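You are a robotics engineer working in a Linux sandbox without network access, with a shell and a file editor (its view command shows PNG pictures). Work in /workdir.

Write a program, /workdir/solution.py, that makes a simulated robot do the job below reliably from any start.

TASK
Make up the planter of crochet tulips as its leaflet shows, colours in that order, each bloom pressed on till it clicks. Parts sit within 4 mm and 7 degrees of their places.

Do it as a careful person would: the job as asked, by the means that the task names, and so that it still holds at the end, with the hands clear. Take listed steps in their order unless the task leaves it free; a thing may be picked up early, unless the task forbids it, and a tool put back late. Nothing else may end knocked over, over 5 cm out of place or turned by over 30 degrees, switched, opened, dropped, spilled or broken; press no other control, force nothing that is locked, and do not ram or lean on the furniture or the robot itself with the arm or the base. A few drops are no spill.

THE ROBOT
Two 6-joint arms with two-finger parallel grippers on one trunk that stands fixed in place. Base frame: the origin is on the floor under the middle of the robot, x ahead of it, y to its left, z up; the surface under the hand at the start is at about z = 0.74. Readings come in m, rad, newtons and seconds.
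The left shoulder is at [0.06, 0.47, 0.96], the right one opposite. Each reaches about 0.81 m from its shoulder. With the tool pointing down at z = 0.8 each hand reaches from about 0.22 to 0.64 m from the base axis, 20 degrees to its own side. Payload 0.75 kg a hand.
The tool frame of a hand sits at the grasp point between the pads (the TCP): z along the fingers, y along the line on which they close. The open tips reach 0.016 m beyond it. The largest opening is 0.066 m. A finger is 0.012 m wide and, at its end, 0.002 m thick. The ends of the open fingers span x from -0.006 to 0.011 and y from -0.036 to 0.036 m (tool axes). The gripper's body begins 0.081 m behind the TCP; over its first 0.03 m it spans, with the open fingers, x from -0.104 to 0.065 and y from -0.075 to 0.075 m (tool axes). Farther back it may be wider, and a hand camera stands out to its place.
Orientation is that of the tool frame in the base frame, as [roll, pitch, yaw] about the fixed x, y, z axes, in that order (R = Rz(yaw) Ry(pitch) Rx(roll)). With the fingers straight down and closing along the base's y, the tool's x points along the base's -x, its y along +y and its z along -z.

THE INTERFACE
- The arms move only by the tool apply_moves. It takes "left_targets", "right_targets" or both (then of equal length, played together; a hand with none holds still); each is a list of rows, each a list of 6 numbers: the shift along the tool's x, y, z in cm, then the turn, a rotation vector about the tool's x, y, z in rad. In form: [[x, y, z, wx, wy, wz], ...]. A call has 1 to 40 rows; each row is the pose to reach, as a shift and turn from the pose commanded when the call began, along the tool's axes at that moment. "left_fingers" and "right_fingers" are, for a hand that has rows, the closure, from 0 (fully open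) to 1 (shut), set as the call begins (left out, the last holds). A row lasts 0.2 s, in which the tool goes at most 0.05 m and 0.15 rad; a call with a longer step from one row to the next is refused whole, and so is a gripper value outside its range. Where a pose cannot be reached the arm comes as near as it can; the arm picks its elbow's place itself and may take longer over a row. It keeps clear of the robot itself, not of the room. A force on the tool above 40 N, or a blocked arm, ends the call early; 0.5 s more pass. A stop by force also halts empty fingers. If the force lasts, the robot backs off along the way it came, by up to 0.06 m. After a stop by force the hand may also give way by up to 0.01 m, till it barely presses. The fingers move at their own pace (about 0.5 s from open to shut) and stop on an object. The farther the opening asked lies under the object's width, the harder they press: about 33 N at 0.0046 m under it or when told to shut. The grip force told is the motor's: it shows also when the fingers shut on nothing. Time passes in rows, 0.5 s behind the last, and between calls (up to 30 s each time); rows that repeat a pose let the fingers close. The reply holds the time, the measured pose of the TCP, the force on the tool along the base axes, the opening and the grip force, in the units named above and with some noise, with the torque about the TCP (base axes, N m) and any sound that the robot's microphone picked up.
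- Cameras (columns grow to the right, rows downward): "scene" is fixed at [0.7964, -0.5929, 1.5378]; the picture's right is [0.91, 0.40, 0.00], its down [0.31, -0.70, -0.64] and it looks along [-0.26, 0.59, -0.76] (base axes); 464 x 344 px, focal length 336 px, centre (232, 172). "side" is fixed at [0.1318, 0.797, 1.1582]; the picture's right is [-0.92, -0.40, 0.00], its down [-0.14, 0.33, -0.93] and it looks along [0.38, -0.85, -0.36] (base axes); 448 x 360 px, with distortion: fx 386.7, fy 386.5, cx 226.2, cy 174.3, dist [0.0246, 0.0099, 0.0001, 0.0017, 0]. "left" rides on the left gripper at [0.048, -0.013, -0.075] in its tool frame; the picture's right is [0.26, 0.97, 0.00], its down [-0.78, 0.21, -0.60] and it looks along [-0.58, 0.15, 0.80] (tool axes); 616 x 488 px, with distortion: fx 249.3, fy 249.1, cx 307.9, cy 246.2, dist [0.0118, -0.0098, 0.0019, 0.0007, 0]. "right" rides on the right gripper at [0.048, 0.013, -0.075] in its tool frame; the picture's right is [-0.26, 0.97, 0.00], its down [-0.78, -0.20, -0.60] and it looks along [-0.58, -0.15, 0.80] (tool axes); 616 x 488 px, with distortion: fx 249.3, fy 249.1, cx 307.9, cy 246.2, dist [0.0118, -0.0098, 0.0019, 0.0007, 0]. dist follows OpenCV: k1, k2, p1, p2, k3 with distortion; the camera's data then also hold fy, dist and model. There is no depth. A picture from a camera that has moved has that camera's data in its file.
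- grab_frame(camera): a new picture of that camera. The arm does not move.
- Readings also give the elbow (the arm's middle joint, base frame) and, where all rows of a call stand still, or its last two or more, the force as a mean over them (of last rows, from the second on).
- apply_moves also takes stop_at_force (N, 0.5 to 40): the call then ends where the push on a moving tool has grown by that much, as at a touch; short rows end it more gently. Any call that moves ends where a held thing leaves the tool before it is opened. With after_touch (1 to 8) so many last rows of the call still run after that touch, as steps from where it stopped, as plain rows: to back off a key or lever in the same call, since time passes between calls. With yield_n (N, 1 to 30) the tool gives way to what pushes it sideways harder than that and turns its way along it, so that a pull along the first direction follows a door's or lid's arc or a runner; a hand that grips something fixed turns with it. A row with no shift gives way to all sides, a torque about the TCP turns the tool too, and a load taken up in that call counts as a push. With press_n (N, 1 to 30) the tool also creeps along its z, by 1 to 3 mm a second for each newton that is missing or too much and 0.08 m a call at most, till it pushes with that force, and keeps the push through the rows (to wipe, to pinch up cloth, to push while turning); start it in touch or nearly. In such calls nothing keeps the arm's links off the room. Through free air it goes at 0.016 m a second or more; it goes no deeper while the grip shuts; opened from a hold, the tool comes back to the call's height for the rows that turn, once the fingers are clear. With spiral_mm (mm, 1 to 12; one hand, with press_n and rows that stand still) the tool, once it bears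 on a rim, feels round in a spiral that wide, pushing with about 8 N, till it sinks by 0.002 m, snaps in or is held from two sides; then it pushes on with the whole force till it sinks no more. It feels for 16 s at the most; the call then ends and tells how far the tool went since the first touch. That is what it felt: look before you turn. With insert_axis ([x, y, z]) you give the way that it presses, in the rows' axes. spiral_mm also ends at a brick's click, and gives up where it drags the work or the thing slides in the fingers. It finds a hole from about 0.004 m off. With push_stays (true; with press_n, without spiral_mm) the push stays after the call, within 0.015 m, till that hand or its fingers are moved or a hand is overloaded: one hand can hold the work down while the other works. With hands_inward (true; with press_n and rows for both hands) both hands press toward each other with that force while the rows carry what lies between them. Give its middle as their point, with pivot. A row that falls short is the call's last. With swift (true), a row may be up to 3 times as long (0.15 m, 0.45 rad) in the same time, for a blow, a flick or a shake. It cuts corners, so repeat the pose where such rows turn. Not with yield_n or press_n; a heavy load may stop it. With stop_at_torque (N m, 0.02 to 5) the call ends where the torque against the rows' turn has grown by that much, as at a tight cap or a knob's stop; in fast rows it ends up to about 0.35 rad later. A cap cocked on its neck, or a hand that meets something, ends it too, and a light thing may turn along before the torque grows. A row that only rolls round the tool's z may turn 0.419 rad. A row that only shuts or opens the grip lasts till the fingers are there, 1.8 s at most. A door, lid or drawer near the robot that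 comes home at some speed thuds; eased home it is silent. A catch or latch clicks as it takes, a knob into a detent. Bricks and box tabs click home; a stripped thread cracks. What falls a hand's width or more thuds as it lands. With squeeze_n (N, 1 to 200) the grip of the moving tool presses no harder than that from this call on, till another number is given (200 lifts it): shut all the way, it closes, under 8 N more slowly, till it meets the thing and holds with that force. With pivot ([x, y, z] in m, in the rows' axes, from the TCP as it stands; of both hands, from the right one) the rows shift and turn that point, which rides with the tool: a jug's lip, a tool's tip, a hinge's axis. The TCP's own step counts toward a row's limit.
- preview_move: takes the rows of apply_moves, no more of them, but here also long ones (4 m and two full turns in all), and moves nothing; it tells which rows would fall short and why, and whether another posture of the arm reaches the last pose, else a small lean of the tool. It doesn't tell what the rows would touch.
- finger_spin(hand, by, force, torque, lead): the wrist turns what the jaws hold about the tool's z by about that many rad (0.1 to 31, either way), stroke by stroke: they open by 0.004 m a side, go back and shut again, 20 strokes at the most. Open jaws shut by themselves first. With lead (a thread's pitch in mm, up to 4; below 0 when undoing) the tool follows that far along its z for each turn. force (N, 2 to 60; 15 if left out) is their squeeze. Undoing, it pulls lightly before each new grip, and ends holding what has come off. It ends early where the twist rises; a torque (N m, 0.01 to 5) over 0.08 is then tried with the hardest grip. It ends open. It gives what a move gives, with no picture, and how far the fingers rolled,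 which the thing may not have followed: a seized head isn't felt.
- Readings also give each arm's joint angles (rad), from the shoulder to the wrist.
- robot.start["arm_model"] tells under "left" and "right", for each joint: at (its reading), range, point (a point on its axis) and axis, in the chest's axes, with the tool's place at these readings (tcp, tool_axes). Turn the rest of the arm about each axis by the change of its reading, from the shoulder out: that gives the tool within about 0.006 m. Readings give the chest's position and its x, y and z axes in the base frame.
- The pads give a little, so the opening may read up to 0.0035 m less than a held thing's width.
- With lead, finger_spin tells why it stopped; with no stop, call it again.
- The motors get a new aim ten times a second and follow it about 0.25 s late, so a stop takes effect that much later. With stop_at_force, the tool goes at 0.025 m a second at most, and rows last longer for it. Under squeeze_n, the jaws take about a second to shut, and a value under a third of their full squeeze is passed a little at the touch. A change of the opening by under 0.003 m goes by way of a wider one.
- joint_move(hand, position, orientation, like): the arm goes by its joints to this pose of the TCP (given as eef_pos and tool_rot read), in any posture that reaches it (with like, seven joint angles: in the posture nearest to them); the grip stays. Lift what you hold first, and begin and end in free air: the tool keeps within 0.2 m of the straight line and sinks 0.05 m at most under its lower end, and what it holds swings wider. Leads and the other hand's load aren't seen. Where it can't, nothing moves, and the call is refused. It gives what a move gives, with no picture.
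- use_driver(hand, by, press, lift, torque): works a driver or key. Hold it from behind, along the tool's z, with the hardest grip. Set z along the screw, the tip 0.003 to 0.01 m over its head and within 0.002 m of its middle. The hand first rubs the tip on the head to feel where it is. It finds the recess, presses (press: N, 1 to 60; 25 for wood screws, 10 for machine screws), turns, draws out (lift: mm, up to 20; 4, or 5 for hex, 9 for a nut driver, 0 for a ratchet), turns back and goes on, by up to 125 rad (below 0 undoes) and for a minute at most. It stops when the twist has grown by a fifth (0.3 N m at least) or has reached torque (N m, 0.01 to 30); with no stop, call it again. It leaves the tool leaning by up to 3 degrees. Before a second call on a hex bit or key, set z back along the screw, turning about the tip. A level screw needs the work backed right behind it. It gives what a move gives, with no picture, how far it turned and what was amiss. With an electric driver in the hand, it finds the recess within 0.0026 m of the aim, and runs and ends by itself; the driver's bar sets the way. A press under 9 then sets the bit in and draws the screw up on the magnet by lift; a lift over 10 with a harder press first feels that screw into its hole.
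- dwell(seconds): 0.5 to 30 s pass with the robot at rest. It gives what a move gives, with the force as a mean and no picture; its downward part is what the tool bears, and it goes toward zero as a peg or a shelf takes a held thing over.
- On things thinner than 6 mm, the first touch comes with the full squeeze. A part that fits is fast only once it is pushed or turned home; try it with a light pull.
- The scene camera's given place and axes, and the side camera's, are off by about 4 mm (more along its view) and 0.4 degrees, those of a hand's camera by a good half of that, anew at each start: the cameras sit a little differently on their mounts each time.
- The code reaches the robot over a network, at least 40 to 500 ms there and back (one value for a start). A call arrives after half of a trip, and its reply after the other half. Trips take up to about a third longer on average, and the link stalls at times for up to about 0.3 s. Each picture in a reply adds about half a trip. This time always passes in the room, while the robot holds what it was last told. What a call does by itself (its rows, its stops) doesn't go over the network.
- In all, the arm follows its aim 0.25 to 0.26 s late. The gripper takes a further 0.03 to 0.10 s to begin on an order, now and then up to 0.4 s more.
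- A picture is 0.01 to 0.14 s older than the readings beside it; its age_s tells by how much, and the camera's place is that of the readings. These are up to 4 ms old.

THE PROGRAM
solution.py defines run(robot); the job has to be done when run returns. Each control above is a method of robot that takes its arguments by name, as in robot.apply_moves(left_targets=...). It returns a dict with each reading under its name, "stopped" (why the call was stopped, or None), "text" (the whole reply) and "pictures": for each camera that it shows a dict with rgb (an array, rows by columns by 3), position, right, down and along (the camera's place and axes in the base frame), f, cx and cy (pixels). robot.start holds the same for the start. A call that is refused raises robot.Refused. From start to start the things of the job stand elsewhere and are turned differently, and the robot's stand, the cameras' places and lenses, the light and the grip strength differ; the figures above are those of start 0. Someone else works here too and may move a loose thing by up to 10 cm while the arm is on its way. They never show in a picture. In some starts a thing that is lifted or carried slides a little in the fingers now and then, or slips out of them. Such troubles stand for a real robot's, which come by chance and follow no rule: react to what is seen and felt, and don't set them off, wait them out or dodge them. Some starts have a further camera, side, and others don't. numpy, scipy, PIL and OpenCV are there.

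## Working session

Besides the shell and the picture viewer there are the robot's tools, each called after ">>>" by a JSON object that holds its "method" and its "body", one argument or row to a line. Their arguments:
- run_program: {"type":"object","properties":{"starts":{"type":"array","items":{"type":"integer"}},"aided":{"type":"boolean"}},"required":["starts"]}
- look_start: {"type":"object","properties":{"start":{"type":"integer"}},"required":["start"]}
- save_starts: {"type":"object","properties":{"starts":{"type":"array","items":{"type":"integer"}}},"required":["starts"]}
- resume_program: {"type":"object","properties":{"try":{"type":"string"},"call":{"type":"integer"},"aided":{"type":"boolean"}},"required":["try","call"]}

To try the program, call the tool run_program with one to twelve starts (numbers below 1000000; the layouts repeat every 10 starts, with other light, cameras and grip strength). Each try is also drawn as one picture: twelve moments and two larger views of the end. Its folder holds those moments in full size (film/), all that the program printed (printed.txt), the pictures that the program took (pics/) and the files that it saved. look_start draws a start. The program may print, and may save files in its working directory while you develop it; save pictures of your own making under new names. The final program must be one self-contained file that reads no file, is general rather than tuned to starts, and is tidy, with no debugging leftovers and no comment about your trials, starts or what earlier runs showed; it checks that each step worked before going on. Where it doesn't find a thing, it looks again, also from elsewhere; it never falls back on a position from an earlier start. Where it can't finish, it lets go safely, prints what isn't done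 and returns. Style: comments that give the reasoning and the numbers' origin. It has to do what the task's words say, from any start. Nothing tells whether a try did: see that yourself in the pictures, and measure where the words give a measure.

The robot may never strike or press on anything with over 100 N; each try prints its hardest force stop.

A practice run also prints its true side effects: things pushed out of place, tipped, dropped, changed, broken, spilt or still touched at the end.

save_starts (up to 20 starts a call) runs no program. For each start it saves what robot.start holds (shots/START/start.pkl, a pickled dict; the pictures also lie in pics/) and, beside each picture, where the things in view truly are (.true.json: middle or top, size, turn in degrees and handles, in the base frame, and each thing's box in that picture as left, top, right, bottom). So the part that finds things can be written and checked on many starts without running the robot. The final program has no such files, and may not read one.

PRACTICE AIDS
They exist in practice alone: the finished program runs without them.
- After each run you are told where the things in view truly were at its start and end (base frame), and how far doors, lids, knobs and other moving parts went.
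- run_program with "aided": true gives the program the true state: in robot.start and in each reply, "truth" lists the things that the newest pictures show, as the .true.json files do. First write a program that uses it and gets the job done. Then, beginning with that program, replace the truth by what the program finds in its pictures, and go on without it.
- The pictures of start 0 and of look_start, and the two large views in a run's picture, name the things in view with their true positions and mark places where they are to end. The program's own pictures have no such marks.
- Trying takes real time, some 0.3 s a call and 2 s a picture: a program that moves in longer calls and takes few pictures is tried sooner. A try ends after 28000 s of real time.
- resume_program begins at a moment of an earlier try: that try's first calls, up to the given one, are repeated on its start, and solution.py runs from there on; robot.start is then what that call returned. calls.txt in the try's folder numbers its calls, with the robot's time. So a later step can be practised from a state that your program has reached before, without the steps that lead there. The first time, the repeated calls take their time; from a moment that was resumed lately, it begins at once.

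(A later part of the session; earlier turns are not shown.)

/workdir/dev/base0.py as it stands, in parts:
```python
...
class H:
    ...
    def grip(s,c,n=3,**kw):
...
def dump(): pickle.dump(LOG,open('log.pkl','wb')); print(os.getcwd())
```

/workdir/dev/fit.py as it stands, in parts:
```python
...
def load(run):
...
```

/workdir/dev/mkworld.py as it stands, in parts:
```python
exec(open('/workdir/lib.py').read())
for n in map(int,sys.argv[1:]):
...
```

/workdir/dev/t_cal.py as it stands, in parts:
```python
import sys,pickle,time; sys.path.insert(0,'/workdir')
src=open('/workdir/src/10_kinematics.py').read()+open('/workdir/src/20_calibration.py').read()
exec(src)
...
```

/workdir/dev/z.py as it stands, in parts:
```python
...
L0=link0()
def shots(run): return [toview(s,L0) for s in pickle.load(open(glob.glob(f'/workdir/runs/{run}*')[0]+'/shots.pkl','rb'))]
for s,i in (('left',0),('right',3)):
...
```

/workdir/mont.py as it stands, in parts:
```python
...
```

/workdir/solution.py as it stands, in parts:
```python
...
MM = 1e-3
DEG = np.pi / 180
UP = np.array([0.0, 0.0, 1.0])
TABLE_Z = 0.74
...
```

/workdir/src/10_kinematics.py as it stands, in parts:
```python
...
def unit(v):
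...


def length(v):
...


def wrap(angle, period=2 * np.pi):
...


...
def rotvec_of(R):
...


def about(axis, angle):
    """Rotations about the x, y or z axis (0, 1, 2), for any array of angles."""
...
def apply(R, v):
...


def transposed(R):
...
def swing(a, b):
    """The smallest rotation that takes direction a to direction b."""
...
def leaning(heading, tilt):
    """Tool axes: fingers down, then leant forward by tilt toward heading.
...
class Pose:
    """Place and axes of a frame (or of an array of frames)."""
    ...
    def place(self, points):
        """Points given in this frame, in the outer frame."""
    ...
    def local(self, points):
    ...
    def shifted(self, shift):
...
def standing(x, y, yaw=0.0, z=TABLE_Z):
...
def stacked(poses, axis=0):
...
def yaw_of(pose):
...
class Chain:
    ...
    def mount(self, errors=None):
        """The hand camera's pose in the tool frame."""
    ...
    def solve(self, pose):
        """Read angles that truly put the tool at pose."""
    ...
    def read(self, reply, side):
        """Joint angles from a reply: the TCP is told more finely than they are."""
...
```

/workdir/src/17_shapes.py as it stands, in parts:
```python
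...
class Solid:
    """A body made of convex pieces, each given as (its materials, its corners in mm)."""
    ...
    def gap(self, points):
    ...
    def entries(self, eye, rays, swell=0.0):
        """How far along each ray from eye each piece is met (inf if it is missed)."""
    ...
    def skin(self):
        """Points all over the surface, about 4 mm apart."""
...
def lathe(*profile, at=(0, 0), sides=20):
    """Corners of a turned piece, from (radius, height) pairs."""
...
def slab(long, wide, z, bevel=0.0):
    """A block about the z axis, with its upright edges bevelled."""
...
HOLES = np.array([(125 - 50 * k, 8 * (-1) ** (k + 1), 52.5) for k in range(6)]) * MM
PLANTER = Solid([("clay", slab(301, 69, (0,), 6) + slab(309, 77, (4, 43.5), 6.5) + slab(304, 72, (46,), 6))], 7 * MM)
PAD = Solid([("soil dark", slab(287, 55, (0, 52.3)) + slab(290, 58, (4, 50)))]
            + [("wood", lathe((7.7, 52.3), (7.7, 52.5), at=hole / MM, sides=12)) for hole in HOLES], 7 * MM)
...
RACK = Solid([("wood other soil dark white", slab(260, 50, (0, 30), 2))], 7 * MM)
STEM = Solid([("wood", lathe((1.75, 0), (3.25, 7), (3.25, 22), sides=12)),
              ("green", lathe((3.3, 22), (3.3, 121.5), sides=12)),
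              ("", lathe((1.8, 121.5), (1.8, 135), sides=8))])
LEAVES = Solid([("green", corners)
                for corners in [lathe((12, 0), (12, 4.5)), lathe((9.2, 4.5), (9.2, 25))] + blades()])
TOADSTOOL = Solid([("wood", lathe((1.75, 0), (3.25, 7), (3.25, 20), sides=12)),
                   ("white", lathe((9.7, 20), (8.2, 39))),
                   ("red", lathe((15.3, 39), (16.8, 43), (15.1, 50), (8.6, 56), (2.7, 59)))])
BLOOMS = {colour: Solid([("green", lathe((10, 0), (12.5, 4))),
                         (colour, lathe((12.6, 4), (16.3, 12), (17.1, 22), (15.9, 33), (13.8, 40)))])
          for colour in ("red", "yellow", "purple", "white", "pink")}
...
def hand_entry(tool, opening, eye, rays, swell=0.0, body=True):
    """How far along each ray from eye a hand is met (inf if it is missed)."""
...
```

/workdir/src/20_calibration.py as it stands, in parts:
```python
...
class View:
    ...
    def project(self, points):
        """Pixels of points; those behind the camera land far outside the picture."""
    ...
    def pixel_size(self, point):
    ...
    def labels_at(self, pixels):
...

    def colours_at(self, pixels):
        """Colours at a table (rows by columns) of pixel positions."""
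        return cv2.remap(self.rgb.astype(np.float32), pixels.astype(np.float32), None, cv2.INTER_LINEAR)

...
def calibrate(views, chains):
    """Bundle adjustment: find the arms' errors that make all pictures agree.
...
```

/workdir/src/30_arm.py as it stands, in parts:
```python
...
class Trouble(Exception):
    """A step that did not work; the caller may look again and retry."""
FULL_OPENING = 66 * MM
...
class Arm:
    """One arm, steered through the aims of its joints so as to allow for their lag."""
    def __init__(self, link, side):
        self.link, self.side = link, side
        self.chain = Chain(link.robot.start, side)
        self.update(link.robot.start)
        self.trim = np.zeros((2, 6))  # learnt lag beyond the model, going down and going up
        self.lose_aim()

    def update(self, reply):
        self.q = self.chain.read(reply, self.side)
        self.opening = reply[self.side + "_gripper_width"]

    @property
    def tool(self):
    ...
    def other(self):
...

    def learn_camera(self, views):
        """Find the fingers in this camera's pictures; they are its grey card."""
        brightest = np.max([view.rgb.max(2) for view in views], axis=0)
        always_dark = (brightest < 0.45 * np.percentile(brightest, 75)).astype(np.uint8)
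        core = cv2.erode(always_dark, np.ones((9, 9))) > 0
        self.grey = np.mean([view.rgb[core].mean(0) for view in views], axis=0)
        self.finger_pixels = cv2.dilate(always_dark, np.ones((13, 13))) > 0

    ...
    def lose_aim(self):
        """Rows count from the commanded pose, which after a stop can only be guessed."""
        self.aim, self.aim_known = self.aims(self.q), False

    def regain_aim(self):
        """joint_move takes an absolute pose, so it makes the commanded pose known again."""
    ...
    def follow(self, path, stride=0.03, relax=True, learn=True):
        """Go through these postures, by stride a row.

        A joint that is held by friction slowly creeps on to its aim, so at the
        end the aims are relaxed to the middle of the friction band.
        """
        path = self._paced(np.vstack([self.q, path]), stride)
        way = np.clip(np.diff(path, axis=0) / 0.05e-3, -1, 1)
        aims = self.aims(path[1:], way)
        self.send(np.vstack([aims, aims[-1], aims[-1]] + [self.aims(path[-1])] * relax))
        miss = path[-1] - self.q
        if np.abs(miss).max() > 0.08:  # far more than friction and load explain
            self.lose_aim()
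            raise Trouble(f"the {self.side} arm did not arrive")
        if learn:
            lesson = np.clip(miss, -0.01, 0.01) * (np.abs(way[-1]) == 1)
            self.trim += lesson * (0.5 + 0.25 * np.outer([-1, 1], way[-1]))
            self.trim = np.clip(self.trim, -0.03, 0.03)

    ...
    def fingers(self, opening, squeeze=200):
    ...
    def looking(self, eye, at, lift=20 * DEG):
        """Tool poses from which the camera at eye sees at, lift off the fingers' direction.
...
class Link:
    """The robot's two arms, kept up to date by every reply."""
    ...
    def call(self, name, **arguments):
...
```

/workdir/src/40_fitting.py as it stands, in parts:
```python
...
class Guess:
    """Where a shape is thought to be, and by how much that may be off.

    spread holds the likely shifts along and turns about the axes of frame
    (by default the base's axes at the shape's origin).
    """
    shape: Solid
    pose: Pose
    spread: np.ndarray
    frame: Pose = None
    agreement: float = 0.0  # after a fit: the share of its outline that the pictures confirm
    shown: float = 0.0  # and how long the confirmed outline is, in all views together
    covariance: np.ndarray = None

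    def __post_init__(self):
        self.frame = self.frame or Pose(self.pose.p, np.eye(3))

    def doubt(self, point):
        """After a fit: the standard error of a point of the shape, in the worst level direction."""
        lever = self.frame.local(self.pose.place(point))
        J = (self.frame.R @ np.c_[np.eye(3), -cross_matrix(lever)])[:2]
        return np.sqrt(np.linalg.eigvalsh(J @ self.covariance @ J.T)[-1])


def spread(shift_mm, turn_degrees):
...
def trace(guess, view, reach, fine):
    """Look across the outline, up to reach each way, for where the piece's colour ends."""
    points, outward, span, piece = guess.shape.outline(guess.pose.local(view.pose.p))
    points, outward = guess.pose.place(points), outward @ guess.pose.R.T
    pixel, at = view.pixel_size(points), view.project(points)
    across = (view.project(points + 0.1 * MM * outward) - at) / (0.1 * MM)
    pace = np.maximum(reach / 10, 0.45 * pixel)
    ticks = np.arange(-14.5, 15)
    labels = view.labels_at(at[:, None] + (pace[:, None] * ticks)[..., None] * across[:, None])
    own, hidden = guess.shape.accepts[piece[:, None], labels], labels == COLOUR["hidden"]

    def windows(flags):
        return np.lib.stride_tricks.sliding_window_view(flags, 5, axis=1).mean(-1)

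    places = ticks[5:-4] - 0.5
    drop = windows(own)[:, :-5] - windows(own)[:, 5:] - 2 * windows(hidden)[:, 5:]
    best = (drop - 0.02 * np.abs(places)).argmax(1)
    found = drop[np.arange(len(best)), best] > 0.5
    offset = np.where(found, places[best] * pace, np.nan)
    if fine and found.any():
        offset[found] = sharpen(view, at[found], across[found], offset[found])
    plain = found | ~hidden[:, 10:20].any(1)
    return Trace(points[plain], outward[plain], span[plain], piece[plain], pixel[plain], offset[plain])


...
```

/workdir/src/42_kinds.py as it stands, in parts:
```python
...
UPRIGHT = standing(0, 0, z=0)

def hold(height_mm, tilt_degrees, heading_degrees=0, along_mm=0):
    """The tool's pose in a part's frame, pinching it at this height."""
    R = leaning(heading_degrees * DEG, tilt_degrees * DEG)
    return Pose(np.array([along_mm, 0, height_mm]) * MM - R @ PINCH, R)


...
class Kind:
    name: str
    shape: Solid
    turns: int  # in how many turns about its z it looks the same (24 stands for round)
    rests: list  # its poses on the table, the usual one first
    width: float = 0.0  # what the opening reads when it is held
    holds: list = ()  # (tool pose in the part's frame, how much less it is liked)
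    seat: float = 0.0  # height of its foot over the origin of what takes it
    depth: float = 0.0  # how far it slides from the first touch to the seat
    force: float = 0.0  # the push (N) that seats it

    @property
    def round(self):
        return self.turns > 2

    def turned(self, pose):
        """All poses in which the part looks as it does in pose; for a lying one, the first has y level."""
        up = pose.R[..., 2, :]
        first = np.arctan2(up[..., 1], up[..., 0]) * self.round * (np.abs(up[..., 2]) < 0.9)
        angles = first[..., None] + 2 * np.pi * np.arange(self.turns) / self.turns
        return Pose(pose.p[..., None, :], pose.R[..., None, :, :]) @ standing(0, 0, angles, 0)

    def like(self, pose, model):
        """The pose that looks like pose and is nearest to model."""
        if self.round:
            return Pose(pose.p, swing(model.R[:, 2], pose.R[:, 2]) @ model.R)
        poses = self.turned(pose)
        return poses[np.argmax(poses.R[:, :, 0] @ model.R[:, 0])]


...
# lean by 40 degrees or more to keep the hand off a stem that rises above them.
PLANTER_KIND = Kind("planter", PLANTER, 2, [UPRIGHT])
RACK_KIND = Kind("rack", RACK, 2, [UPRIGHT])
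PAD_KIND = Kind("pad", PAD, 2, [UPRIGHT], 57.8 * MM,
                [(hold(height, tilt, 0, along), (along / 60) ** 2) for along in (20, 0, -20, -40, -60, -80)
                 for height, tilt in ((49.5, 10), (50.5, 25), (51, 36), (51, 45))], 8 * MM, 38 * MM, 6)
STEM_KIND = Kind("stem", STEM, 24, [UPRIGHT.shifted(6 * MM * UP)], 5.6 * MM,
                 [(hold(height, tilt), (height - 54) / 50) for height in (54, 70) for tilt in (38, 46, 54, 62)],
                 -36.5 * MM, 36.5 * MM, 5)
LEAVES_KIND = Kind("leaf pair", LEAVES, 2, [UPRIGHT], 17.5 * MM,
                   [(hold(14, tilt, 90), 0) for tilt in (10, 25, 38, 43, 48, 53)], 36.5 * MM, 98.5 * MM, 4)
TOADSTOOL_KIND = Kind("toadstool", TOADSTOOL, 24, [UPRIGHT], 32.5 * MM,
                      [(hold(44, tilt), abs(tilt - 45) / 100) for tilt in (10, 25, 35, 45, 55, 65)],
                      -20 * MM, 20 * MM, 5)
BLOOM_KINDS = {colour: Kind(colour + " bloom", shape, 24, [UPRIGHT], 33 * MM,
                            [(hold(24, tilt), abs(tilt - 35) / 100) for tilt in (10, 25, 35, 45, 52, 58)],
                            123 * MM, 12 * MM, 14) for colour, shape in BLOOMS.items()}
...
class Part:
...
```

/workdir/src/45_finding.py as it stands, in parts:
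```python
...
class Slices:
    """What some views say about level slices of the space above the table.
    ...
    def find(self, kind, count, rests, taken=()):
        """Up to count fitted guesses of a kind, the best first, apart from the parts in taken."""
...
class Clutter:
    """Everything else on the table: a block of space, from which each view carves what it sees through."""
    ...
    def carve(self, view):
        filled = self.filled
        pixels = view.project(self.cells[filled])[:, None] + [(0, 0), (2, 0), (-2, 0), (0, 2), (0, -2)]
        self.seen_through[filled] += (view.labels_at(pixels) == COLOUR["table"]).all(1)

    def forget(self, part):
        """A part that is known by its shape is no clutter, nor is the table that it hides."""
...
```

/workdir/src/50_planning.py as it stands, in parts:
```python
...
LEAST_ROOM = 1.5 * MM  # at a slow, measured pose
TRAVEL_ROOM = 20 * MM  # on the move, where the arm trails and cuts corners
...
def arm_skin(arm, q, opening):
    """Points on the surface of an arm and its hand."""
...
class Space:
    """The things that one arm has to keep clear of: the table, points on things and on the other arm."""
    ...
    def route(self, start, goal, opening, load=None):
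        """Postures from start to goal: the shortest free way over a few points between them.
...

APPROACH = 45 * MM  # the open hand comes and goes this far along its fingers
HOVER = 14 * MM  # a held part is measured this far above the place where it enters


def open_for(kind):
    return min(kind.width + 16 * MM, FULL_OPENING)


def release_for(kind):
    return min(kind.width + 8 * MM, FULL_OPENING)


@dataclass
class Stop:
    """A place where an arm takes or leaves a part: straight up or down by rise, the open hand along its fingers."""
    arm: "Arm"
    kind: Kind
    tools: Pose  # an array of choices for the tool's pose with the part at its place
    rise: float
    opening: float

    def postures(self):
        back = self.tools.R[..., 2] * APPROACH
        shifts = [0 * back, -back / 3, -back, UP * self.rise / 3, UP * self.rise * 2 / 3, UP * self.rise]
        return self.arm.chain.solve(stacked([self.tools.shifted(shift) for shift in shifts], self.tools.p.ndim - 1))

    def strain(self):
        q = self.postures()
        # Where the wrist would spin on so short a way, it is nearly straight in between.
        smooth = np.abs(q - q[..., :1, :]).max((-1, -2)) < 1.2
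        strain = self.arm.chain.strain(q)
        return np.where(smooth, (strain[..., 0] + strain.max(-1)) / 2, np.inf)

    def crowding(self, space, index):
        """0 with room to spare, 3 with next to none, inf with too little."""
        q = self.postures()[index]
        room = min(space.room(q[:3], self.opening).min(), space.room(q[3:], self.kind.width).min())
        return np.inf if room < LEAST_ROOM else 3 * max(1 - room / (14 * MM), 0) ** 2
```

View /workdir/v/m.png

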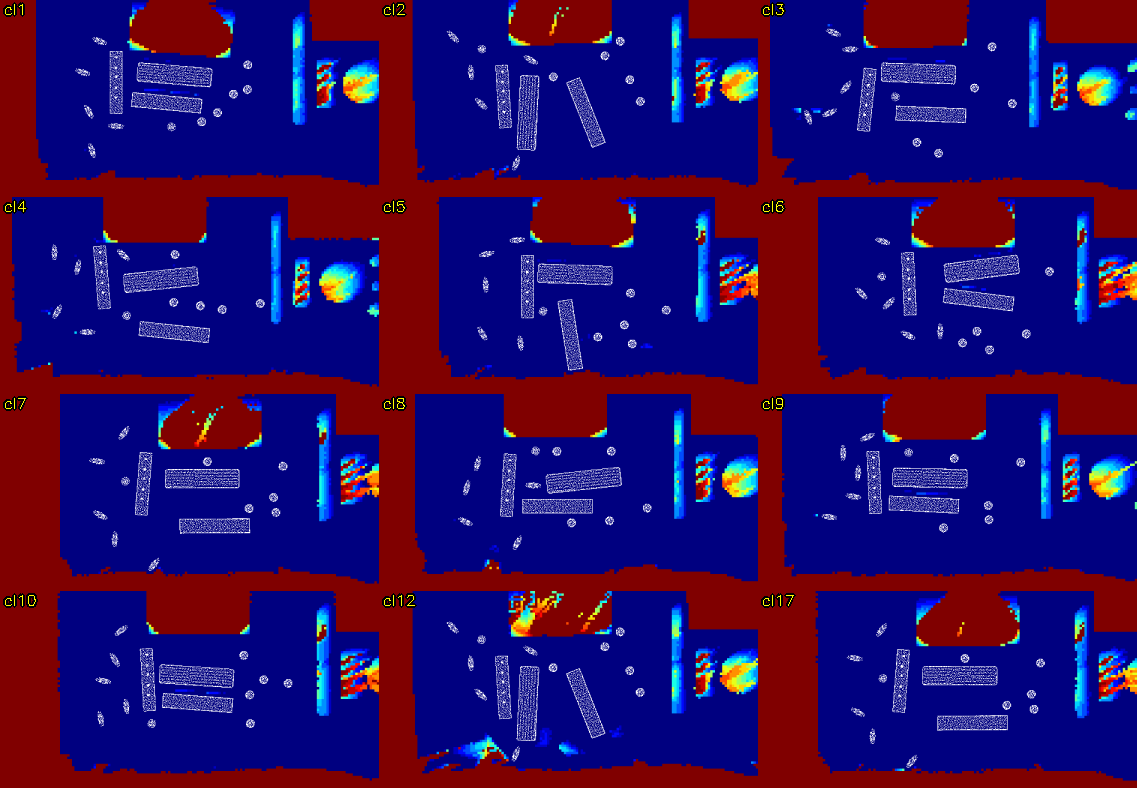

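```bash
cd /workdir && python3 - <<'EOF'
s=open('src/50_planning.py').read()
s=s[:s.index('APPROACH = 45')]
s+='''APPROACH = 45 * MM  # the open hand comes and goes this far along its fingers


class Stop:
    """The ways in which an arm could take or leave a part at one place.

    tools is a table of tool poses, a row for each way to turn the part and a
    column for each hold. The part goes straight up or down by rise; the open
    hand comes or goes along its fingers. Each way has a cost, at first only for
    the arm's strain; the lack of room, which is slow to work out, is added on demand.
    """

    def __init__(self, arm, tools, rise, width, opening):
        self.tools, self.width, self.opening = tools, width, opening
        back = tools.R[..., 2] * APPROACH
        shifts = [0 * back, -back / 3, -back] + [UP * rise * share for share in (0.15, 0.5, 1)]
        self.q = arm.chain.solve(stacked([tools.shifted(shift) for shift in shifts], back.ndim - 1))
        # Where the wrist would spin on so short a way, it is nearly straight in between.
        smooth = np.abs(self.q - self.q[..., :1, :]).max((-1, -2)) < 1.2
        strain = arm.chain.strain(self.q)
        self.cost = np.where(smooth, (strain[..., 0] + strain.max(-1)) / 2, np.inf)
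        self.checked = set()

    def check(self, space, index):
        q = self.q[index]
        room = min(space.room(q[:3], self.opening).min(), space.room(q[3:], self.width).min())
        self.cost[index] += np.inf if room < LEAST_ROOM else 3 * max(1 - room / (14 * MM), 0) ** 2
        self.checked.add(index)


def taking(arm, kind, poses):
    """The stop at which a part is picked up from a pose, or from each of an array of poses."""
    return Stop(arm, kind.tools(poses), kind.lift, kind.width, min(kind.width + 16 * MM, FULL_OPENING))


def leaving(arm, kind, tools, rise):
    return Stop(arm, tools, rise, kind.width, min(kind.width + 8 * MM, FULL_OPENING))


def best_hold(space, stops, dislike=0.0):
    """The cheapest hold that serves at all stops: its cost, its column and its row at each."""
    while True:
        total = dislike + sum(stop.cost.min(0) for stop in stops)
        column = total.argmin()
        rows = [stop.cost[:, column].argmin() for stop in stops]
        unchecked = [(stop, row) for stop, row in zip(stops, rows) if (row, column) not in stop.checked]
        if not unchecked or np.isinf(total[column]):
            return total[column], column, rows
        for stop, row in unchecked:
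            stop.check(space, (row, column))


def lookouts(space, points, parts, eyes, nearest):
    """Postures from which an arm's camera sees these points, the best first.

    A good one is near, is not hidden by the parts or a hand, and looks across
    the lines of sight from the eyes that have looked already.
    """
    arm, middle = space.arm, points.mean(0)
    around, up, far, lift, pan = (grid.ravel() for grid in np.meshgrid(
        np.arange(0, 360, 15) * DEG, np.array([22, 33, 45, 60]) * DEG, nearest * 1.25 ** np.arange(5),
        np.array([2, 14]) * DEG, np.array([-25, 0, 25]) * DEG))
    eye = middle + far[:, None] * (about(2, around) @ about(1, -up))[..., 0]
    tools = arm.looking(eye, eye + apply(about(2, pan), middle - eye), lift)
    q = arm.chain.solve(tools)
    strain = arm.chain.strain(q)
    able = np.isfinite(strain)
    eye, tools, q, strain, around, far = (column[able] for column in (eye, tools, q, strain, around, far))
    seen = np.zeros(len(q))
    for point in points:
        rays = unit(eye - point)
        met = [hand_entry(arm.other.tool, arm.other.opening, point, rays),
               hand_entry(UPRIGHT, FULL_OPENING, arm.chain.mount().p, -apply(transposed(tools.R), rays), body=False)]
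        met += [part.kind.shape.entries(part.pose.local(point), rays @ part.pose.R).min(1)
                for part in parts if length(part.pose.p - point) < 0.25]
        # What stands close behind is in the way too if it is green, like most that is measured.
        behind = [part.kind.shape.entries(part.pose.local(point), -rays @ part.pose.R, 2 * MM).min(1)
                  for part in parts if part.kind in (STEM_KIND, LEAVES_KIND)]
        seen += np.isinf(np.min(met, axis=0)) * (1 - 0.7 * np.isfinite(np.min(behind + [far * np.inf], axis=0)))
    worth = (seen / len(points)) ** 2 / far / (1 + strain / 2)
    for k, earlier in enumerate(eyes):
        apart = around - np.arctan2(*(earlier - middle)[1::-1])
        worth *= 0.1 + (np.sin(apart) ** 2 if k == 0 else np.minimum(wrap(apart) ** 2, 0.3))
    for k in np.argsort(-worth):
        if worth[k] > 0 and space.room(q[k:k + 1], FULL_OPENING)[0] > TRAVEL_ROOM:
            yield q[k]
'''
open('src/50_planning.py','w').write(s)

s=open('src/42_kinds.py').read()
s=s.replace('''    force: float = 0.0  # the push (N) that seats it
''','''    force: float = 0.0  # the push (N) that seats it
    lift: float = 30 * MM  # how far it is lifted straight up when it is picked
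''')
s=s.replace('''    def like(self''','''    def tools(self, pose):
        """The tool's pose for each turn (rows) and hold (columns) of a part at pose."""
        turned = self.turned(pose)
        return Pose(turned.p[..., None, :], turned.R[..., None, :, :]) @ stacked([tool for tool, _ in self.holds])

    @property
    def dislike(self):
        return np.array([dislike for _, dislike in self.holds])

    def like(self''')
s=s.replace("-36.5 * MM, 36.5 * MM, 5)","-36.5 * MM, 36.5 * MM, 5, 45 * MM)")
open('src/42_kinds.py','w').write(s)

s=open('src/30_arm.py').read()
s=s.replace('''        self.lose_aim()

    def update''','''        self.lose_aim()
        # Parked, the hand hangs in front of its shoulder, 0.3 m above the table.
        self.parked = self.chain.solve(Pose(self.chain.shoulder + [0.24, 0, 0.09], leaning(0, 0.1)))
        self.held = None  # the part in the fingers
        self.grip = None  # and its pose in the tool frame

    def update''')
open('src/30_arm.py','w').write(s)
EOF
cat >> lib.py <<'EOF'
ALLK={k.name:k for k in [PLANTER_KIND,PAD_KIND,RACK_KIND,STEM_KIND,LEAVES_KIND,TOADSTOOL_KIND,*BLOOM_KINDS.values()]}
def world(n):
    d=pickle.load(open(f'/workdir/data/cal{n}.pkl','rb')); w=pickle.load(open(f'/workdir/data/world{n}.pkl','rb'))
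    link=Link(types.SimpleNamespace(start=d['start']))
    for s,a in link.arms.items(): a.chain.errors=d['errors'][s]; a.chain.anchor=Pose(*w['anchor']); a.q=a.parked
    C=Clutter(); C.seen_through=w['seen']
    return link,[Part(ALLK[k],Pose(p,R)) for k,p,R in w['parts']],C
EOF
cat > /tmp/e1.py <<'EOF'
exec(open('/workdir/lib.py').read())
for n in map(int,sys.argv[1:]):
    link,parts,C=world(n); t0=time.time(); cs=C.skin; out=[]
    def space(arm,without): return Space(arm,np.vstack([cs]+[p.skin for p in parts if p not in without]))
    pl,pad=parts[:2]
    for arm in link.arms.values():
        k=PAD_KIND; seat=pl.pose@standing(0,0,0,k.seat)
        st=[taking(arm,k,pad.pose),leaving(arm,k,k.tools(seat),k.depth+.03)]
        c,h,r=best_hold(space(arm,[pad,pl]),st,k.dislike)
        out.append(f'pad {arm.side[0]} {c:.1f} hold {h//4*-20+20},{h%4} ({st[0].cost.min():.1f},{st[1].cost.min():.1f})')
    for p in parts[3:]:
        cc=[best_hold(space(a,[p]),[taking(a,p.kind,p.pose)])[0] for a in link.arms.values()]
        out.append(p.kind.name[:2]+'%.1f/%.1f'%tuple(cc))
    print(n,' '.join(out).replace('inf','-'),round(time.time()-t0))
EOF
export OMP_NUM_THREADS=1 OPENBLAS_NUM_THREADS=1; python3 /tmp/e1.py 1 2 3 4 5 >/tmp/a.txt & python3 /tmp/e1.py 6 7 8 9 10 > /tmp/b.txt; wait; cat /tmp/a.txt /tmp/b.txt
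```

```text
1 pad l - hold 20,0 (0.0,-) pad r - hold 20,0 (0.2,-) st2.8/- st1.2/- st0.3/- st2.0/- st0.0/- le1.4/- le1.7/- le-/- le1.5/- le1.9/- re-/0.3 ye0.3/0.0 pu-/0.0 wh-/0.0 pi-/0.1 to0.0/0.2 5
2 pad l - hold 20,0 (-,0.0) pad r - hold 20,0 (0.0,-) st0.6/- st0.0/- st0.2/- st0.5/- st0.4/- le-/- le-/- le-/- le1.3/- le1.4/- re2.5/- ye-/1.7 pu-/0.0 wh-/0.0 pi-/- to0.5/- 4
3 pad l 1.9 hold -40,2 (0.0,1.0) pad r - hold 20,0 (0.0,-) st0.3/- st0.2/- st0.7/- st0.0/- st0.4/- le-/- le1.6/- le-/- le1.4/- le2.4/- re0.0/0.0 ye-/- pu-/0.0 wh-/0.1 pi0.0/1.2 to0.0/- 5
4 pad l 0.2 hold 0,3 (0.0,0.0) pad r - hold 20,0 (0.0,-) st0.7/- st0.7/- st3.6/- st2.0/- st0.0/- le1.4/- le-/- le2.1/- le1.4/- le1.6/- re-/- ye0.1/1.7 pu-/0.0 wh-/0.0 pi0.9/0.1 to0.0/- 5
5 pad l - hold 20,0 (0.0,-) pad r - hold 20,0 (0.0,1.0) st0.0/- st0.1/- st0.1/- st0.8/- st1.4/- le-/- le-/- le1.3/- le1.4/- le1.5/- re-/0.0 ye0.9/0.0 pu-/0.0 wh-/0.0 pi-/0.0 to0.0/1.2 4
6 pad l - hold 20,0 (-,-) pad r - hold 20,0 (0.0,-) st0.0/- st1.8/- st0.4/- st0.6/- st1.3/- le1.3/3.4 le1.3/- le1.2/- le-/- le1.2/2.0 re-/0.0 ye1.4/0.0 pu0.1/0.0 wh-/0.0 pi0.6/0.0 to0.0/- 5
7 pad l - hold 20,0 (0.0,-) pad r 1.0 hold -20,3 (0.0,0.3) st1.3/- st1.7/- st0.7/- st0.0/- st0.1/- le3.0/- le1.3/- le-/- le-/- le1.7/- re-/0.0 ye-/0.0 pu-/- wh-/0.0 pi-/0.0 to0.0/- 4
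8 pad l - hold 20,0 (0.0,1.6) pad r 1.4 hold -20,3 (0.0,0.5) st0.1/- st0.0/- st1.8/- st0.7/- st0.1/- le1.5/- le1.6/- le1.7/- le1.5/- le1.4/- re-/2.8 ye-/0.0 pu-/- wh-/0.0 pi0.0/0.0 to2.6/- 4
9 pad l 0.8 hold -20,3 (0.0,0.2) pad r - hold 20,0 (0.1,-) st0.0/- st0.8/- st0.3/- st1.4/- st0.5/- le1.2/- le1.9/- le-/- le2.0/- le-/- re-/0.1 ye-/0.0 pu-/- wh-/0.0 pi0.0/0.0 to0.9/- 4
10 pad l - hold 20,0 (0.0,-) pad r 1.0 hold -40,3 (0.0,0.2) st0.1/- st1.0/- st2.1/- st0.4/- st0.0/- le1.6/- le2.2/- le1.5/- le-/- le1.7/- re-/0.3 ye-/0.0 pu-/0.0 wh-/0.0 pi-/0.0 to0.0/1.1 4
```

```bash
cd /workdir
python3 - <<'EOF'
s=open('src/40_fitting.py').read()
s=s.replace('''    (by default the base's axes at the shape's origin).
    """''','''    (by default the base's axes at the shape's origin). The shape is sunk in
    something up to the height floor, and the parts in rivals have its colour.
    """''')
s=s.replace('''    frame: Pose = None
''','''    frame: Pose = None
    floor: float = 0.0
    rivals: list = ()
''')
s=s.replace('''    pixel, at = view.pixel_size(points), view.project(points)
''','''    usable = points[:, 2] > guess.floor
    for rival in guess.rivals:
        rays = unit(points - view.pose.p) @ rival.pose.R
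        usable &= np.isinf(rival.kind.shape.entries(rival.pose.local(view.pose.p), rays, 2 * MM).min(1))
    points, outward, span, piece = points[usable], outward[usable], span[usable], piece[usable]
    pixel, at = view.pixel_size(points), view.project(points)
''')
open('src/40_fitting.py','w').write(s)

s=open('src/17_shapes.py').read()
a=s.index('PAD = Solid'); b=s.index('RACK = ')
s=s[:a]+'''EYELET_RINGS = [("wood", lathe((7.6, 52.3), (7.6, 52.5), at=hole / MM, sides=16)) for hole in HOLES]
EYELETS = Solid(EYELET_RINGS)  # all that shows well of the pad once it is in the planter
PAD = Solid([("soil dark", slab(287, 55, (0, 52.3)) + slab(290, 58, (4, 50)))] + EYELET_RINGS, 7 * MM)
'''+s[b:]
open('src/17_shapes.py','w').write(s)

s=open('src/42_kinds.py').read()
s=s.replace('''    lift: float = 30 * MM  # how far it is lifted straight up when it is picked
''','''    lift: float = 30 * MM  # how far it is lifted straight up when it is picked
    approach: tuple = (50 * MM, 10 * MM)  # the open hand comes from so far above and behind
''')
s=s.replace("5, 45 * MM)","5, 45 * MM, (10 * MM, 45 * MM))").replace("98.5 * MM, 4)","98.5 * MM, 4, approach=(50 * MM, 25 * MM))")
s=s.replace('''def hold(height_mm, tilt_degrees, heading_degrees=0, along_mm=0):
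    """The tool's pose in a part's frame, pinching it at this height."""''','''def hold(height_mm, tilt_degrees, heading_degrees=0, at_mm=(0, 0)):
    """The tool's pose in a part's frame, pinching it at this height."""''').replace("np.array([along_mm, 0, height_mm])","np.r_[at_mm, height_mm]").replace("hold(height, tilt, 0, along)","hold(height, tilt, 0, (along, 0))")
s=s.replace('''PLANTER_KIND = Kind("planter", PLANTER, 2, [UPRIGHT])''','''PLANTER_KIND = Kind("planter", PLANTER, 2, [UPRIGHT], 7.8 * MM,
                    [(hold(40, tilt, 0, (along, wall)), 0) for along in range(-120, 121, 30)
                     for wall in (-34.6, 34.6) for tilt in (15, 32, 44)], lift=0)''')
open('src/42_kinds.py','w').write(s)

s=open('src/50_planning.py').read()
s=s.replace('''APPROACH = 45 * MM  # the open hand comes and goes this far along its fingers


class Stop:''','''class Stop:''')
s=s.replace('''the open
    hand comes or goes along its fingers. Each way''','''the open
    hand comes from or goes to a pose that is away (up, back). Each way''')
s=s.replace('''rise, width, opening):
        self.tools, self.width, self.opening = tools, width, opening
        back = tools.R[..., 2] * APPROACH
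        shifts = [0 * back, -back / 3, -back] + [UP * rise * share for share in (0.15, 0.5, 1)]
        self.q = arm.chain.solve(stacked([tools.shifted(shift) for shift in shifts], back.ndim - 1))''','''rise, away, width, opening):
        self.tools, self.width, self.opening = tools, width, opening
        self.away = UP * away[0] - tools.R[..., 2] * away[1]
        shifts = [self.away * share for share in (0, 0.35, 1)] + [UP * rise * share for share in (0.15, 0.5, 1)]
        self.q = arm.chain.solve(stacked([tools.shifted(shift) for shift in shifts], tools.p.ndim - 1))''')
s=s.replace("kind.lift, kind.width, min(","kind.lift, kind.approach, kind.width, min(").replace("Stop(arm, tools, rise, kind.width,","Stop(arm, tools, rise, (12 * MM, 40 * MM), kind.width,")
open('src/50_planning.py','w').write(s)
EOF
cat > src/60_bench.py <<'EOF'


# ----------------------------------------------------------------------------
# The bench: what is where, and looking and moving about on it
# ----------------------------------------------------------------------------

# Places of the left camera (x, y, z) and the spots on the table that it looks at
# (x, y); the right one mirrors them. They cover all that the arm can reach from
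# several sides, and turn each joint enough to calibrate it.
SURVEY = np.array([(.25, .45, 1.10, .40, .45), (.45, .52, 1.12, .64, .47), (.42, .50, 1.05, .45, .10),
                   (.55, .40, 1.10, .50, .17), (.52, .33, 1.10, .70, .28), (.46, .16, 1.06, .76, .00),
                   (.38, .12, 1.12, .56, .02), (.28, .08, 1.10, .40, -.06), (.32, .14, 1.05, .70, .20),
                   (.35, .22, 1.08, .50, .42), (.30, .25, 1.12, .48, .24), (.22, .30, 1.10, .30, .14),
                   (.24, .16, 1.10, .25, -.02), (.27, .42, 1.10, .26, .26), (.30, .42, 1.05, .62, .05)])

KIT = [PLANTER_KIND, PAD_KIND, RACK_KIND, *BLOOM_KINDS.values(), TOADSTOOL_KIND] + [LEAVES_KIND, STEM_KIND] * 5
SEEN_WELL = 0.4  # true parts have half of their outline or more confirmed, ghosts a quarter


class Bench:
    def __init__(self, robot):
        self.link = Link(robot)
        self.arms = list(self.link.arms.values())
        self.parts = [Part(kind) for kind in KIT]
        self.planter, self.pad, self.rack = self.parts[:3]
        self.clutter = Clutter()

    def placed(self, without=()):
        """The parts whose places are known, apart from those in a hand."""
        held = [arm.held for arm in self.arms]
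        return [part for part in self.parts if part.pose and part not in held and part not in without]

    def space(self, arm, without=(), other_postures=None):
        """What an arm must avoid, with the other arm where it is or in the given postures."""
        other = arm.other
        postures = [other.q] if other_postures is None else other_postures
        moving = [arm_skin(other, q, other.opening) for q in postures]
        if other.held:
            moving += [other.chain.tool(q).place(other.load) for q in postures]
        return Space(arm, np.vstack([self.clutter.skin] + [part.skin for part in self.placed(without)]),
                     np.vstack(moving))

    def go(self, arm, q):
        if np.abs(q - arm.q).max() > 0.02:
            arm.follow(self.space(arm).route(arm.q, q, arm.opening, arm.load))

    def park(self, arm):
        self.go(arm, arm.parked)
        if not arm.aim_known:
            arm.regain_aim()

    def look(self, arm):
        """Take a picture, and note the loose parts that are no longer where they were."""
        view = arm.look()
        self.clutter.carve(view)
        for part in self.placed():
            if not part.fitted and length(part.pose.p - view.pose.p) < 0.45 and view.emptiness(part.skin) > 0.55:
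                print(f"The {part.kind.name} has left its place.")
                part.pose = None
        return view

    def tour(self):
        """Pictures of the whole table from high above all things, by one arm after the other."""
        views = []
        for arm in self.arms:
            mirror = np.array([1, np.sign(arm.chain.shoulder[1]), 1])
            for row in SURVEY:
                pose = arm.looking(row[:3] * mirror, np.r_[row[3:], TABLE_Z + 0.02] * mirror, 14 * DEG)
                arm.follow(np.linspace(arm.q, arm.chain.solve(pose), 20))
                views.append(arm.look())
            arm.follow(np.linspace(arm.q, arm.parked, 20))
        return views

    def survey(self):
        """Calibrate the arms and find the kit. Returns the pictures."""
        for arm in self.arms:
            arm.follow(np.linspace(arm.q, arm.parked, 20), learn=False)
            arm.regain_aim()
        views = self.tour()
        for arm in self.arms:
            arm.learn_camera([view for view in views if view.arm is arm])
        calibrate(views, {arm.side: arm.chain for arm in self.arms})
        self.find_lost(Slices(views), standing_only=True)
        self.level(views)
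        for view in views:
            self.clutter.carve(view)
        for part in self.placed():
            self.clutter.forget(part)
        return views

    def level(self, views):
        """Calibration leaves the table a few mm off level: fit a plane through the parts' feet."""
        feet = np.array([part.pose.p - part.kind.rests[0].p for part in self.placed()])
        if len(feet) < 8:
            raise Trouble("the kit is not on the table")
        middle = feet.mean(0)
        slope = least_squares(lambda slope: (feet - middle) @ np.r_[slope[:2], 1] + slope[2], np.zeros(3),
                              loss="soft_l1", f_scale=1 * MM).x
        R = swing(unit(np.r_[slope[:2], 1]), UP)
        anchor = Pose(np.r_[middle[:2], TABLE_Z + slope[2]] - R @ middle, R)
        for arm in self.arms:
            arm.chain.anchor = anchor
        for thing in views + self.placed():
            thing.pose = anchor @ thing.pose
        for part in self.placed():
            guess = self.guess(part, 3)
            fit([guess], views, 3 * MM)
            part.pose = guess.pose

    def guess(self, part, shift_mm):
        """A guess that a part is where it was last seen, resting as it did."""
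        kind, pose = part.kind, part.pose
        rivals = [other for other in self.placed([part]) if length(other.pose.p - pose.p) < 0.22
                  and {kind, other.kind} <= {STEM_KIND, LEAVES_KIND}]
        on_table = abs(pose.R[2, 2]) > 0.99 and abs(part.skin[:, 2].min() - TABLE_Z) < 4 * MM
        if on_table and pose.R[2, 2] > 0:
            pose = standing(*pose.p[:2], yaw_of(pose))
        tops = [other.skin[:, 2].max() for other in (self.rack, self.pad)
                if other is not part and other.pose and other.kind.shape.gap(other.pose.local(pose.p)) < 0]
        lean = 0.3 if on_table else 2.5
        swivel = np.clip(shift_mm * MM / length(kind.shape.corners[:, :2]).max() / DEG, 0.5, 6)
        return Guess(EYELETS if part is self.pad and part.fitted else kind.shape, pose,
                     spread((shift_mm, shift_mm, 1), (lean, lean, swivel)), floor=max(tops, default=0) + 1 * MM,
                     rivals=rivals)

    def find_lost(self, slices, standing_only=False):
        lost = [part for part in self.parts if not part.pose and part not in [arm.held for arm in self.arms]]
        for kind in dict.fromkeys(part.kind for part in lost):
            wanted = [part for part in lost if part.kind is kind]
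            rests = kind.rests[:1] if standing_only else kind.rests
            for part, guess in zip(wanted, slices.find(kind, len(wanted), rests, self.placed())):
                part.pose = guess.pose

    def watch(self, arm, points, eyes, nearest, without=(), other_postures=None):
        """Take an arm to the best place from which it sees these points, and look."""
        space = self.space(arm, other_postures=other_postures)
        for q in itertools.islice(lookouts(space, points, self.placed(without), eyes, nearest), 6):
            try:
                path = self.space(arm).route(arm.q, q, arm.opening)
            except Trouble:
                continue
            if arm.opening < FULL_OPENING - 3 * MM:
                arm.fingers(FULL_OPENING)
            arm.follow(path)
            return self.look(arm)
        raise Trouble(f"the {arm.side} arm has no place to watch from")
EOF
python3 - <<'EOF'
s=open('/workdir/src/20_calibration.py').read()
s=s.replace('''    def colours_at(self''','''    def shows_table(self, points):
        """Whether the table is seen through these points, with two pixels to spare."""
        pixels = self.project(points)[:, None] + [(0, 0), (2, 0), (-2, 0), (0, 2), (0, -2)]
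        return (self.labels_at(pixels) == COLOUR["table"]).all(1)

    def emptiness(self, points):
        """The share of the points in sight through which the table is seen."""
        in_sight = self.labels_at(self.project(points)) != COLOUR["hidden"]
        return self.shows_table(points).sum() / max(in_sight.sum(), len(points) / 3)

    def colours_at(self''')
open('/workdir/src/20_calibration.py','w').write(s)
s=open('/workdir/src/45_finding.py').read()
s=s.replace('''        pixels = view.project(self.cells[filled])[:, None] + [(0, 0), (2, 0), (-2, 0), (0, 2), (0, -2)]
        self.seen_through[filled] += (view.labels_at(pixels) == COLOUR["table"]).all(1)
''','''        self.seen_through[filled] += view.shows_table(self.cells[filled])
''')
open('/workdir/src/45_finding.py','w').write(s)
s=open('/workdir/src/30_arm.py').read()
s=s.replace('''    def learn_camera(''','''    @property
    def load(self):
        """Points of the held part in the tool frame, or None."""
        return self.held and self.grip.place(self.held.kind.shape.skin)

    def learn_camera(''')
s=s.replace("self.trim += lesson * (0.5 + 0.25 * np.outer([-1, 1], way[-1]))","self.trim += lesson * (0.3 + 0.15 * np.outer([-1, 1], way[-1]))")
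open('/workdir/src/30_arm.py','w').write(s)
EOF
cat > dev/h.py <<'EOF'
# ---- dev harness ----
import pickle,time,types,glob,os
np.set_printoptions(precision=1,suppress=True,linewidth=170)
DEV=types.SimpleNamespace(calls=0,views=[],truth=[],start=None,t=0,log=open('log.txt','w'),bench=None)
_call=Link.call
def _logged(self,name,**k):
    DEV.calls+=1
    r=_call(self,name,**k)
    if r.get('truth'): DEV.truth=r['truth']
    DEV.t=r.get('time_s',DEV.t); DEV.last=r
    odd=[l for l in r['text'].splitlines() if l.startswith('heard')]+([r['stopped']] if r['stopped'] else [])
    if odd: log('  !',name,odd)
    return r
Link.call=_logged
def log(*a): print(f'[{DEV.calls} {DEV.t:.0f}s]',*a,file=DEV.log,flush=True)
_look=Arm.look
def _looked(self):
    v=_look(self); v.call=DEV.calls; v.truth=DEV.truth; v.n=len(DEV.views); DEV.views.append(v); return v
Arm.look=_looked
def P2(p): return None if p is None else (np.array(p.p),np.array(p.R))
def dump_views():
    pickle.dump(dict(start=DEV.start,state=state(DEV.bench),views=[dict(rgb=v.rgb,side=v.arm.side,q=v.q,opening=v.opening,oq=v.other[1:],lens=v.lens,distortion=v.distortion,focal=v.focal,pose=P2(v.pose),call=v.call,truth=v.truth,fits=getattr(v,'fits',[])) for v in DEV.views]),open('views.pkl','wb'))
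SHAPES=dict(PLANTER=PLANTER,PAD=PAD,EYELETS=EYELETS,RACK=RACK,STEM=STEM,LEAVES=LEAVES,TOADSTOOL=TOADSTOOL,**BLOOMS)
def shname(s): return next((k for k,x in SHAPES.items() if x is s),'?')
_fit=fit
def fit(guesses,views,reach=8*MM):
    before=[g.pose for g in guesses]; _fit(guesses,views,reach)
    if len(views)<=4 and not getattr(DEV,'quiet',0):
        rec=[(shname(g.shape),P2(g.pose),P2(b),g.spread,P2(g.frame),g.floor,[(shname(r.kind.shape),P2(r.pose)) for r in g.rivals]) for g,b in zip(guesses,before)]
        for v in views: v.fits=getattr(v,'fits',[])+[rec]
        log('  fit',[v.n for v in views],*[f"{shname(g.shape)} a{g.agreement:.2f} s{g.shown/MM:.0f} d{(g.pose.p-b.p)/MM} r{rotvec_of(g.pose.R@b.R.T)/DEG} q{g.doubt(np.zeros(3))/MM:.1f}" for g,b in zip(guesses,before)])
_find=Slices.find
def _quiet_find(self,*a):
    DEV.quiet=1; r=_find(self,*a); DEV.quiet=0; log('  find',a[0].name,len(self.views),[(round(g.agreement,2),(g.pose.p/MM).round().tolist(),round(g.pose.R[2,2],2)) for g in r]); return r
Slices.find=_quiet_find
def state(b):
    return dict(calls=DEV.calls,arms=[dict({k:getattr(a,k,None) for k in('trim','aim','aim_known','grey','finger_pixels')},errors=a.chain.errors,anchor=P2(a.chain.anchor),grip=P2(a.grip),held=b.parts.index(a.held) if a.held else None) for a in b.arms],
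        parts=[(P2(p.pose),p.fitted) for p in b.parts],seen=b.clutter.seen_through.astype(np.uint8),extra=b.dev_state() if hasattr(b,'dev_state') else None)
def checkpoint(b,tag=''):
    pickle.dump(dict(start=DEV.start,state=state(b)),open(f'ck{DEV.calls}.pkl','wb')); log('CHECKPOINT',DEV.calls,tag)
def restore(b,s):
    for a,d in zip(b.arms,s['arms']):
        for k in('trim','aim','aim_known','grey','finger_pixels'): setattr(a,k,d[k])
        a.chain.errors=d['errors']; a.chain.anchor=Pose(*d['anchor']); a.grip=d['grip'] and Pose(*d['grip']); a.held=None if d['held'] is None else b.parts[d['held']]
    for p,(pose,f) in zip(b.parts,s['parts']): p.pose=pose and Pose(*pose); p.fitted=f
    b.clutter.seen_through=s['seen'].astype(int)
def begin(robot,cls,ck=None):
    if ck:
        d=pickle.load(open(glob.glob('/workdir/runs/'+ck)[0],'rb')); DEV.start=d['start']; b=cls(types.SimpleNamespace(start=d['start'])); b.link.robot=robot; restore(b,d['state']); DEV.calls=d['state']['calls']
        if d['state']['extra'] is not None: b.dev_restore(d['state']['extra'])
        b.link.call('dwell',seconds=0.5)
    else:
        DEV.start={k:v for k,v in robot.start.items() if k!='truth'}; b=cls(robot)
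    DEV.bench=b; return b
def tr(*names):
    for t in DEV.truth:
        if any(n in t['name'] for n in names): log('   truth',t['name'],t['centre'],'yaw',t['yaw'],'tilt',t['tilt'],t['foot_top_z'])
EOF
cat > dev/e1.py <<'EOF'
def run(robot):
    b=begin(robot,Bench)
    b.survey(); checkpoint(b,'survey')
    for p in b.parts: log(p.kind.name,p.pose and (p.pose.p/MM,round(yaw_of(p.pose)/DEG)))
    dump_views()
EOF
./build.py dev/h.py dev/e1.py; cat > last.sh <<'EOF'
#!/bin/bash
d=$(ls -d /workdir/runs/* | tail -1); echo $d; cat $d/log.txt
EOF
```

```text
(no output)
```

>>> {"method": "run_program", "body": {
  "starts": [1],
  "aided": true
}}

```text
start 1: the program ran to its end; ended at 118 s after 66 calls; force stops 0; side effects: none; picture: runs/034_start1/film.png
truly, at the start (base frame, m): clay planter middle [0.601, 0.064, 0.763], turned 85.0 degrees; soil pad middle [0.485, 0.097, 0.766], turned -96.0 degrees; tulip stem middle [0.51, 0.31, 0.814], turned -90.0 degrees; leaf pair middle [0.288, 0.41, 0.776], turned -72.0 degrees; tulip stem middle [0.549, 0.309, 0.814], turned -90.0 degrees; leaf pair middle [0.451, 0.423, 0.776], turned -60.0 degrees; tulip stem middle [0.595, 0.307, 0.814], turned -90.0 degrees; leaf pair middle [0.39, 0.31, 0.776], turned 175.0 degrees; tulip stem middle [0.633, 0.308, 0.814], turned -90.0 degrees; leaf pair middle [0.744, 0.375, 0.776], turned -23.0 degrees; tulip stem middle [0.677, 0.305, 0.814], turned -90.0 degrees; leaf pair middle [0.615, 0.446, 0.776], turned -19.0 degrees; crochet toadstool middle [0.385, 0.078, 0.769], turned 136.0 degrees; tulip bloom middle [0.642, -0.243, 0.76], turned -20.0 degrees; tulip bloom middle [0.406, -0.049, 0.76], turned 102.0 degrees; tulip bloom middle [0.444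, -0.116, 0.76], turned -36.0 degrees
truly, at the end (base frame, m): clay planter middle [0.601, 0.064, 0.763], turned 85.0 degrees; soil pad middle [0.485, 0.097, 0.766], turned -96.0 degrees; tulip stem middle [0.51, 0.31, 0.814], turned -90.0 degrees; leaf pair middle [0.288, 0.41, 0.776], turned -72.0 degrees; tulip stem middle [0.549, 0.309, 0.814], turned -90.0 degrees; leaf pair middle [0.451, 0.423, 0.776], turned -60.0 degrees; tulip stem middle [0.595, 0.307, 0.814], turned -90.0 degrees; leaf pair middle [0.39, 0.31, 0.776], turned 175.0 degrees; tulip stem middle [0.633, 0.308, 0.814], turned -90.0 degrees; leaf pair middle [0.744, 0.375, 0.776], turned -23.0 degrees; tulip stem middle [0.677, 0.305, 0.814], turned -90.0 degrees; leaf pair middle [0.615, 0.446, 0.776], turned -19.0 degrees; crochet toadstool middle [0.385, 0.078, 0.769], turned 136.0 degrees; tulip bloom middle [0.642, -0.243, 0.76], turned -20.0 degrees; tulip bloom middle [0.406, -0.049, 0.76], turned 102.0 degrees; tulip bloom middle [0.444, -0.116, 0.76], turned -36.0 degrees
```

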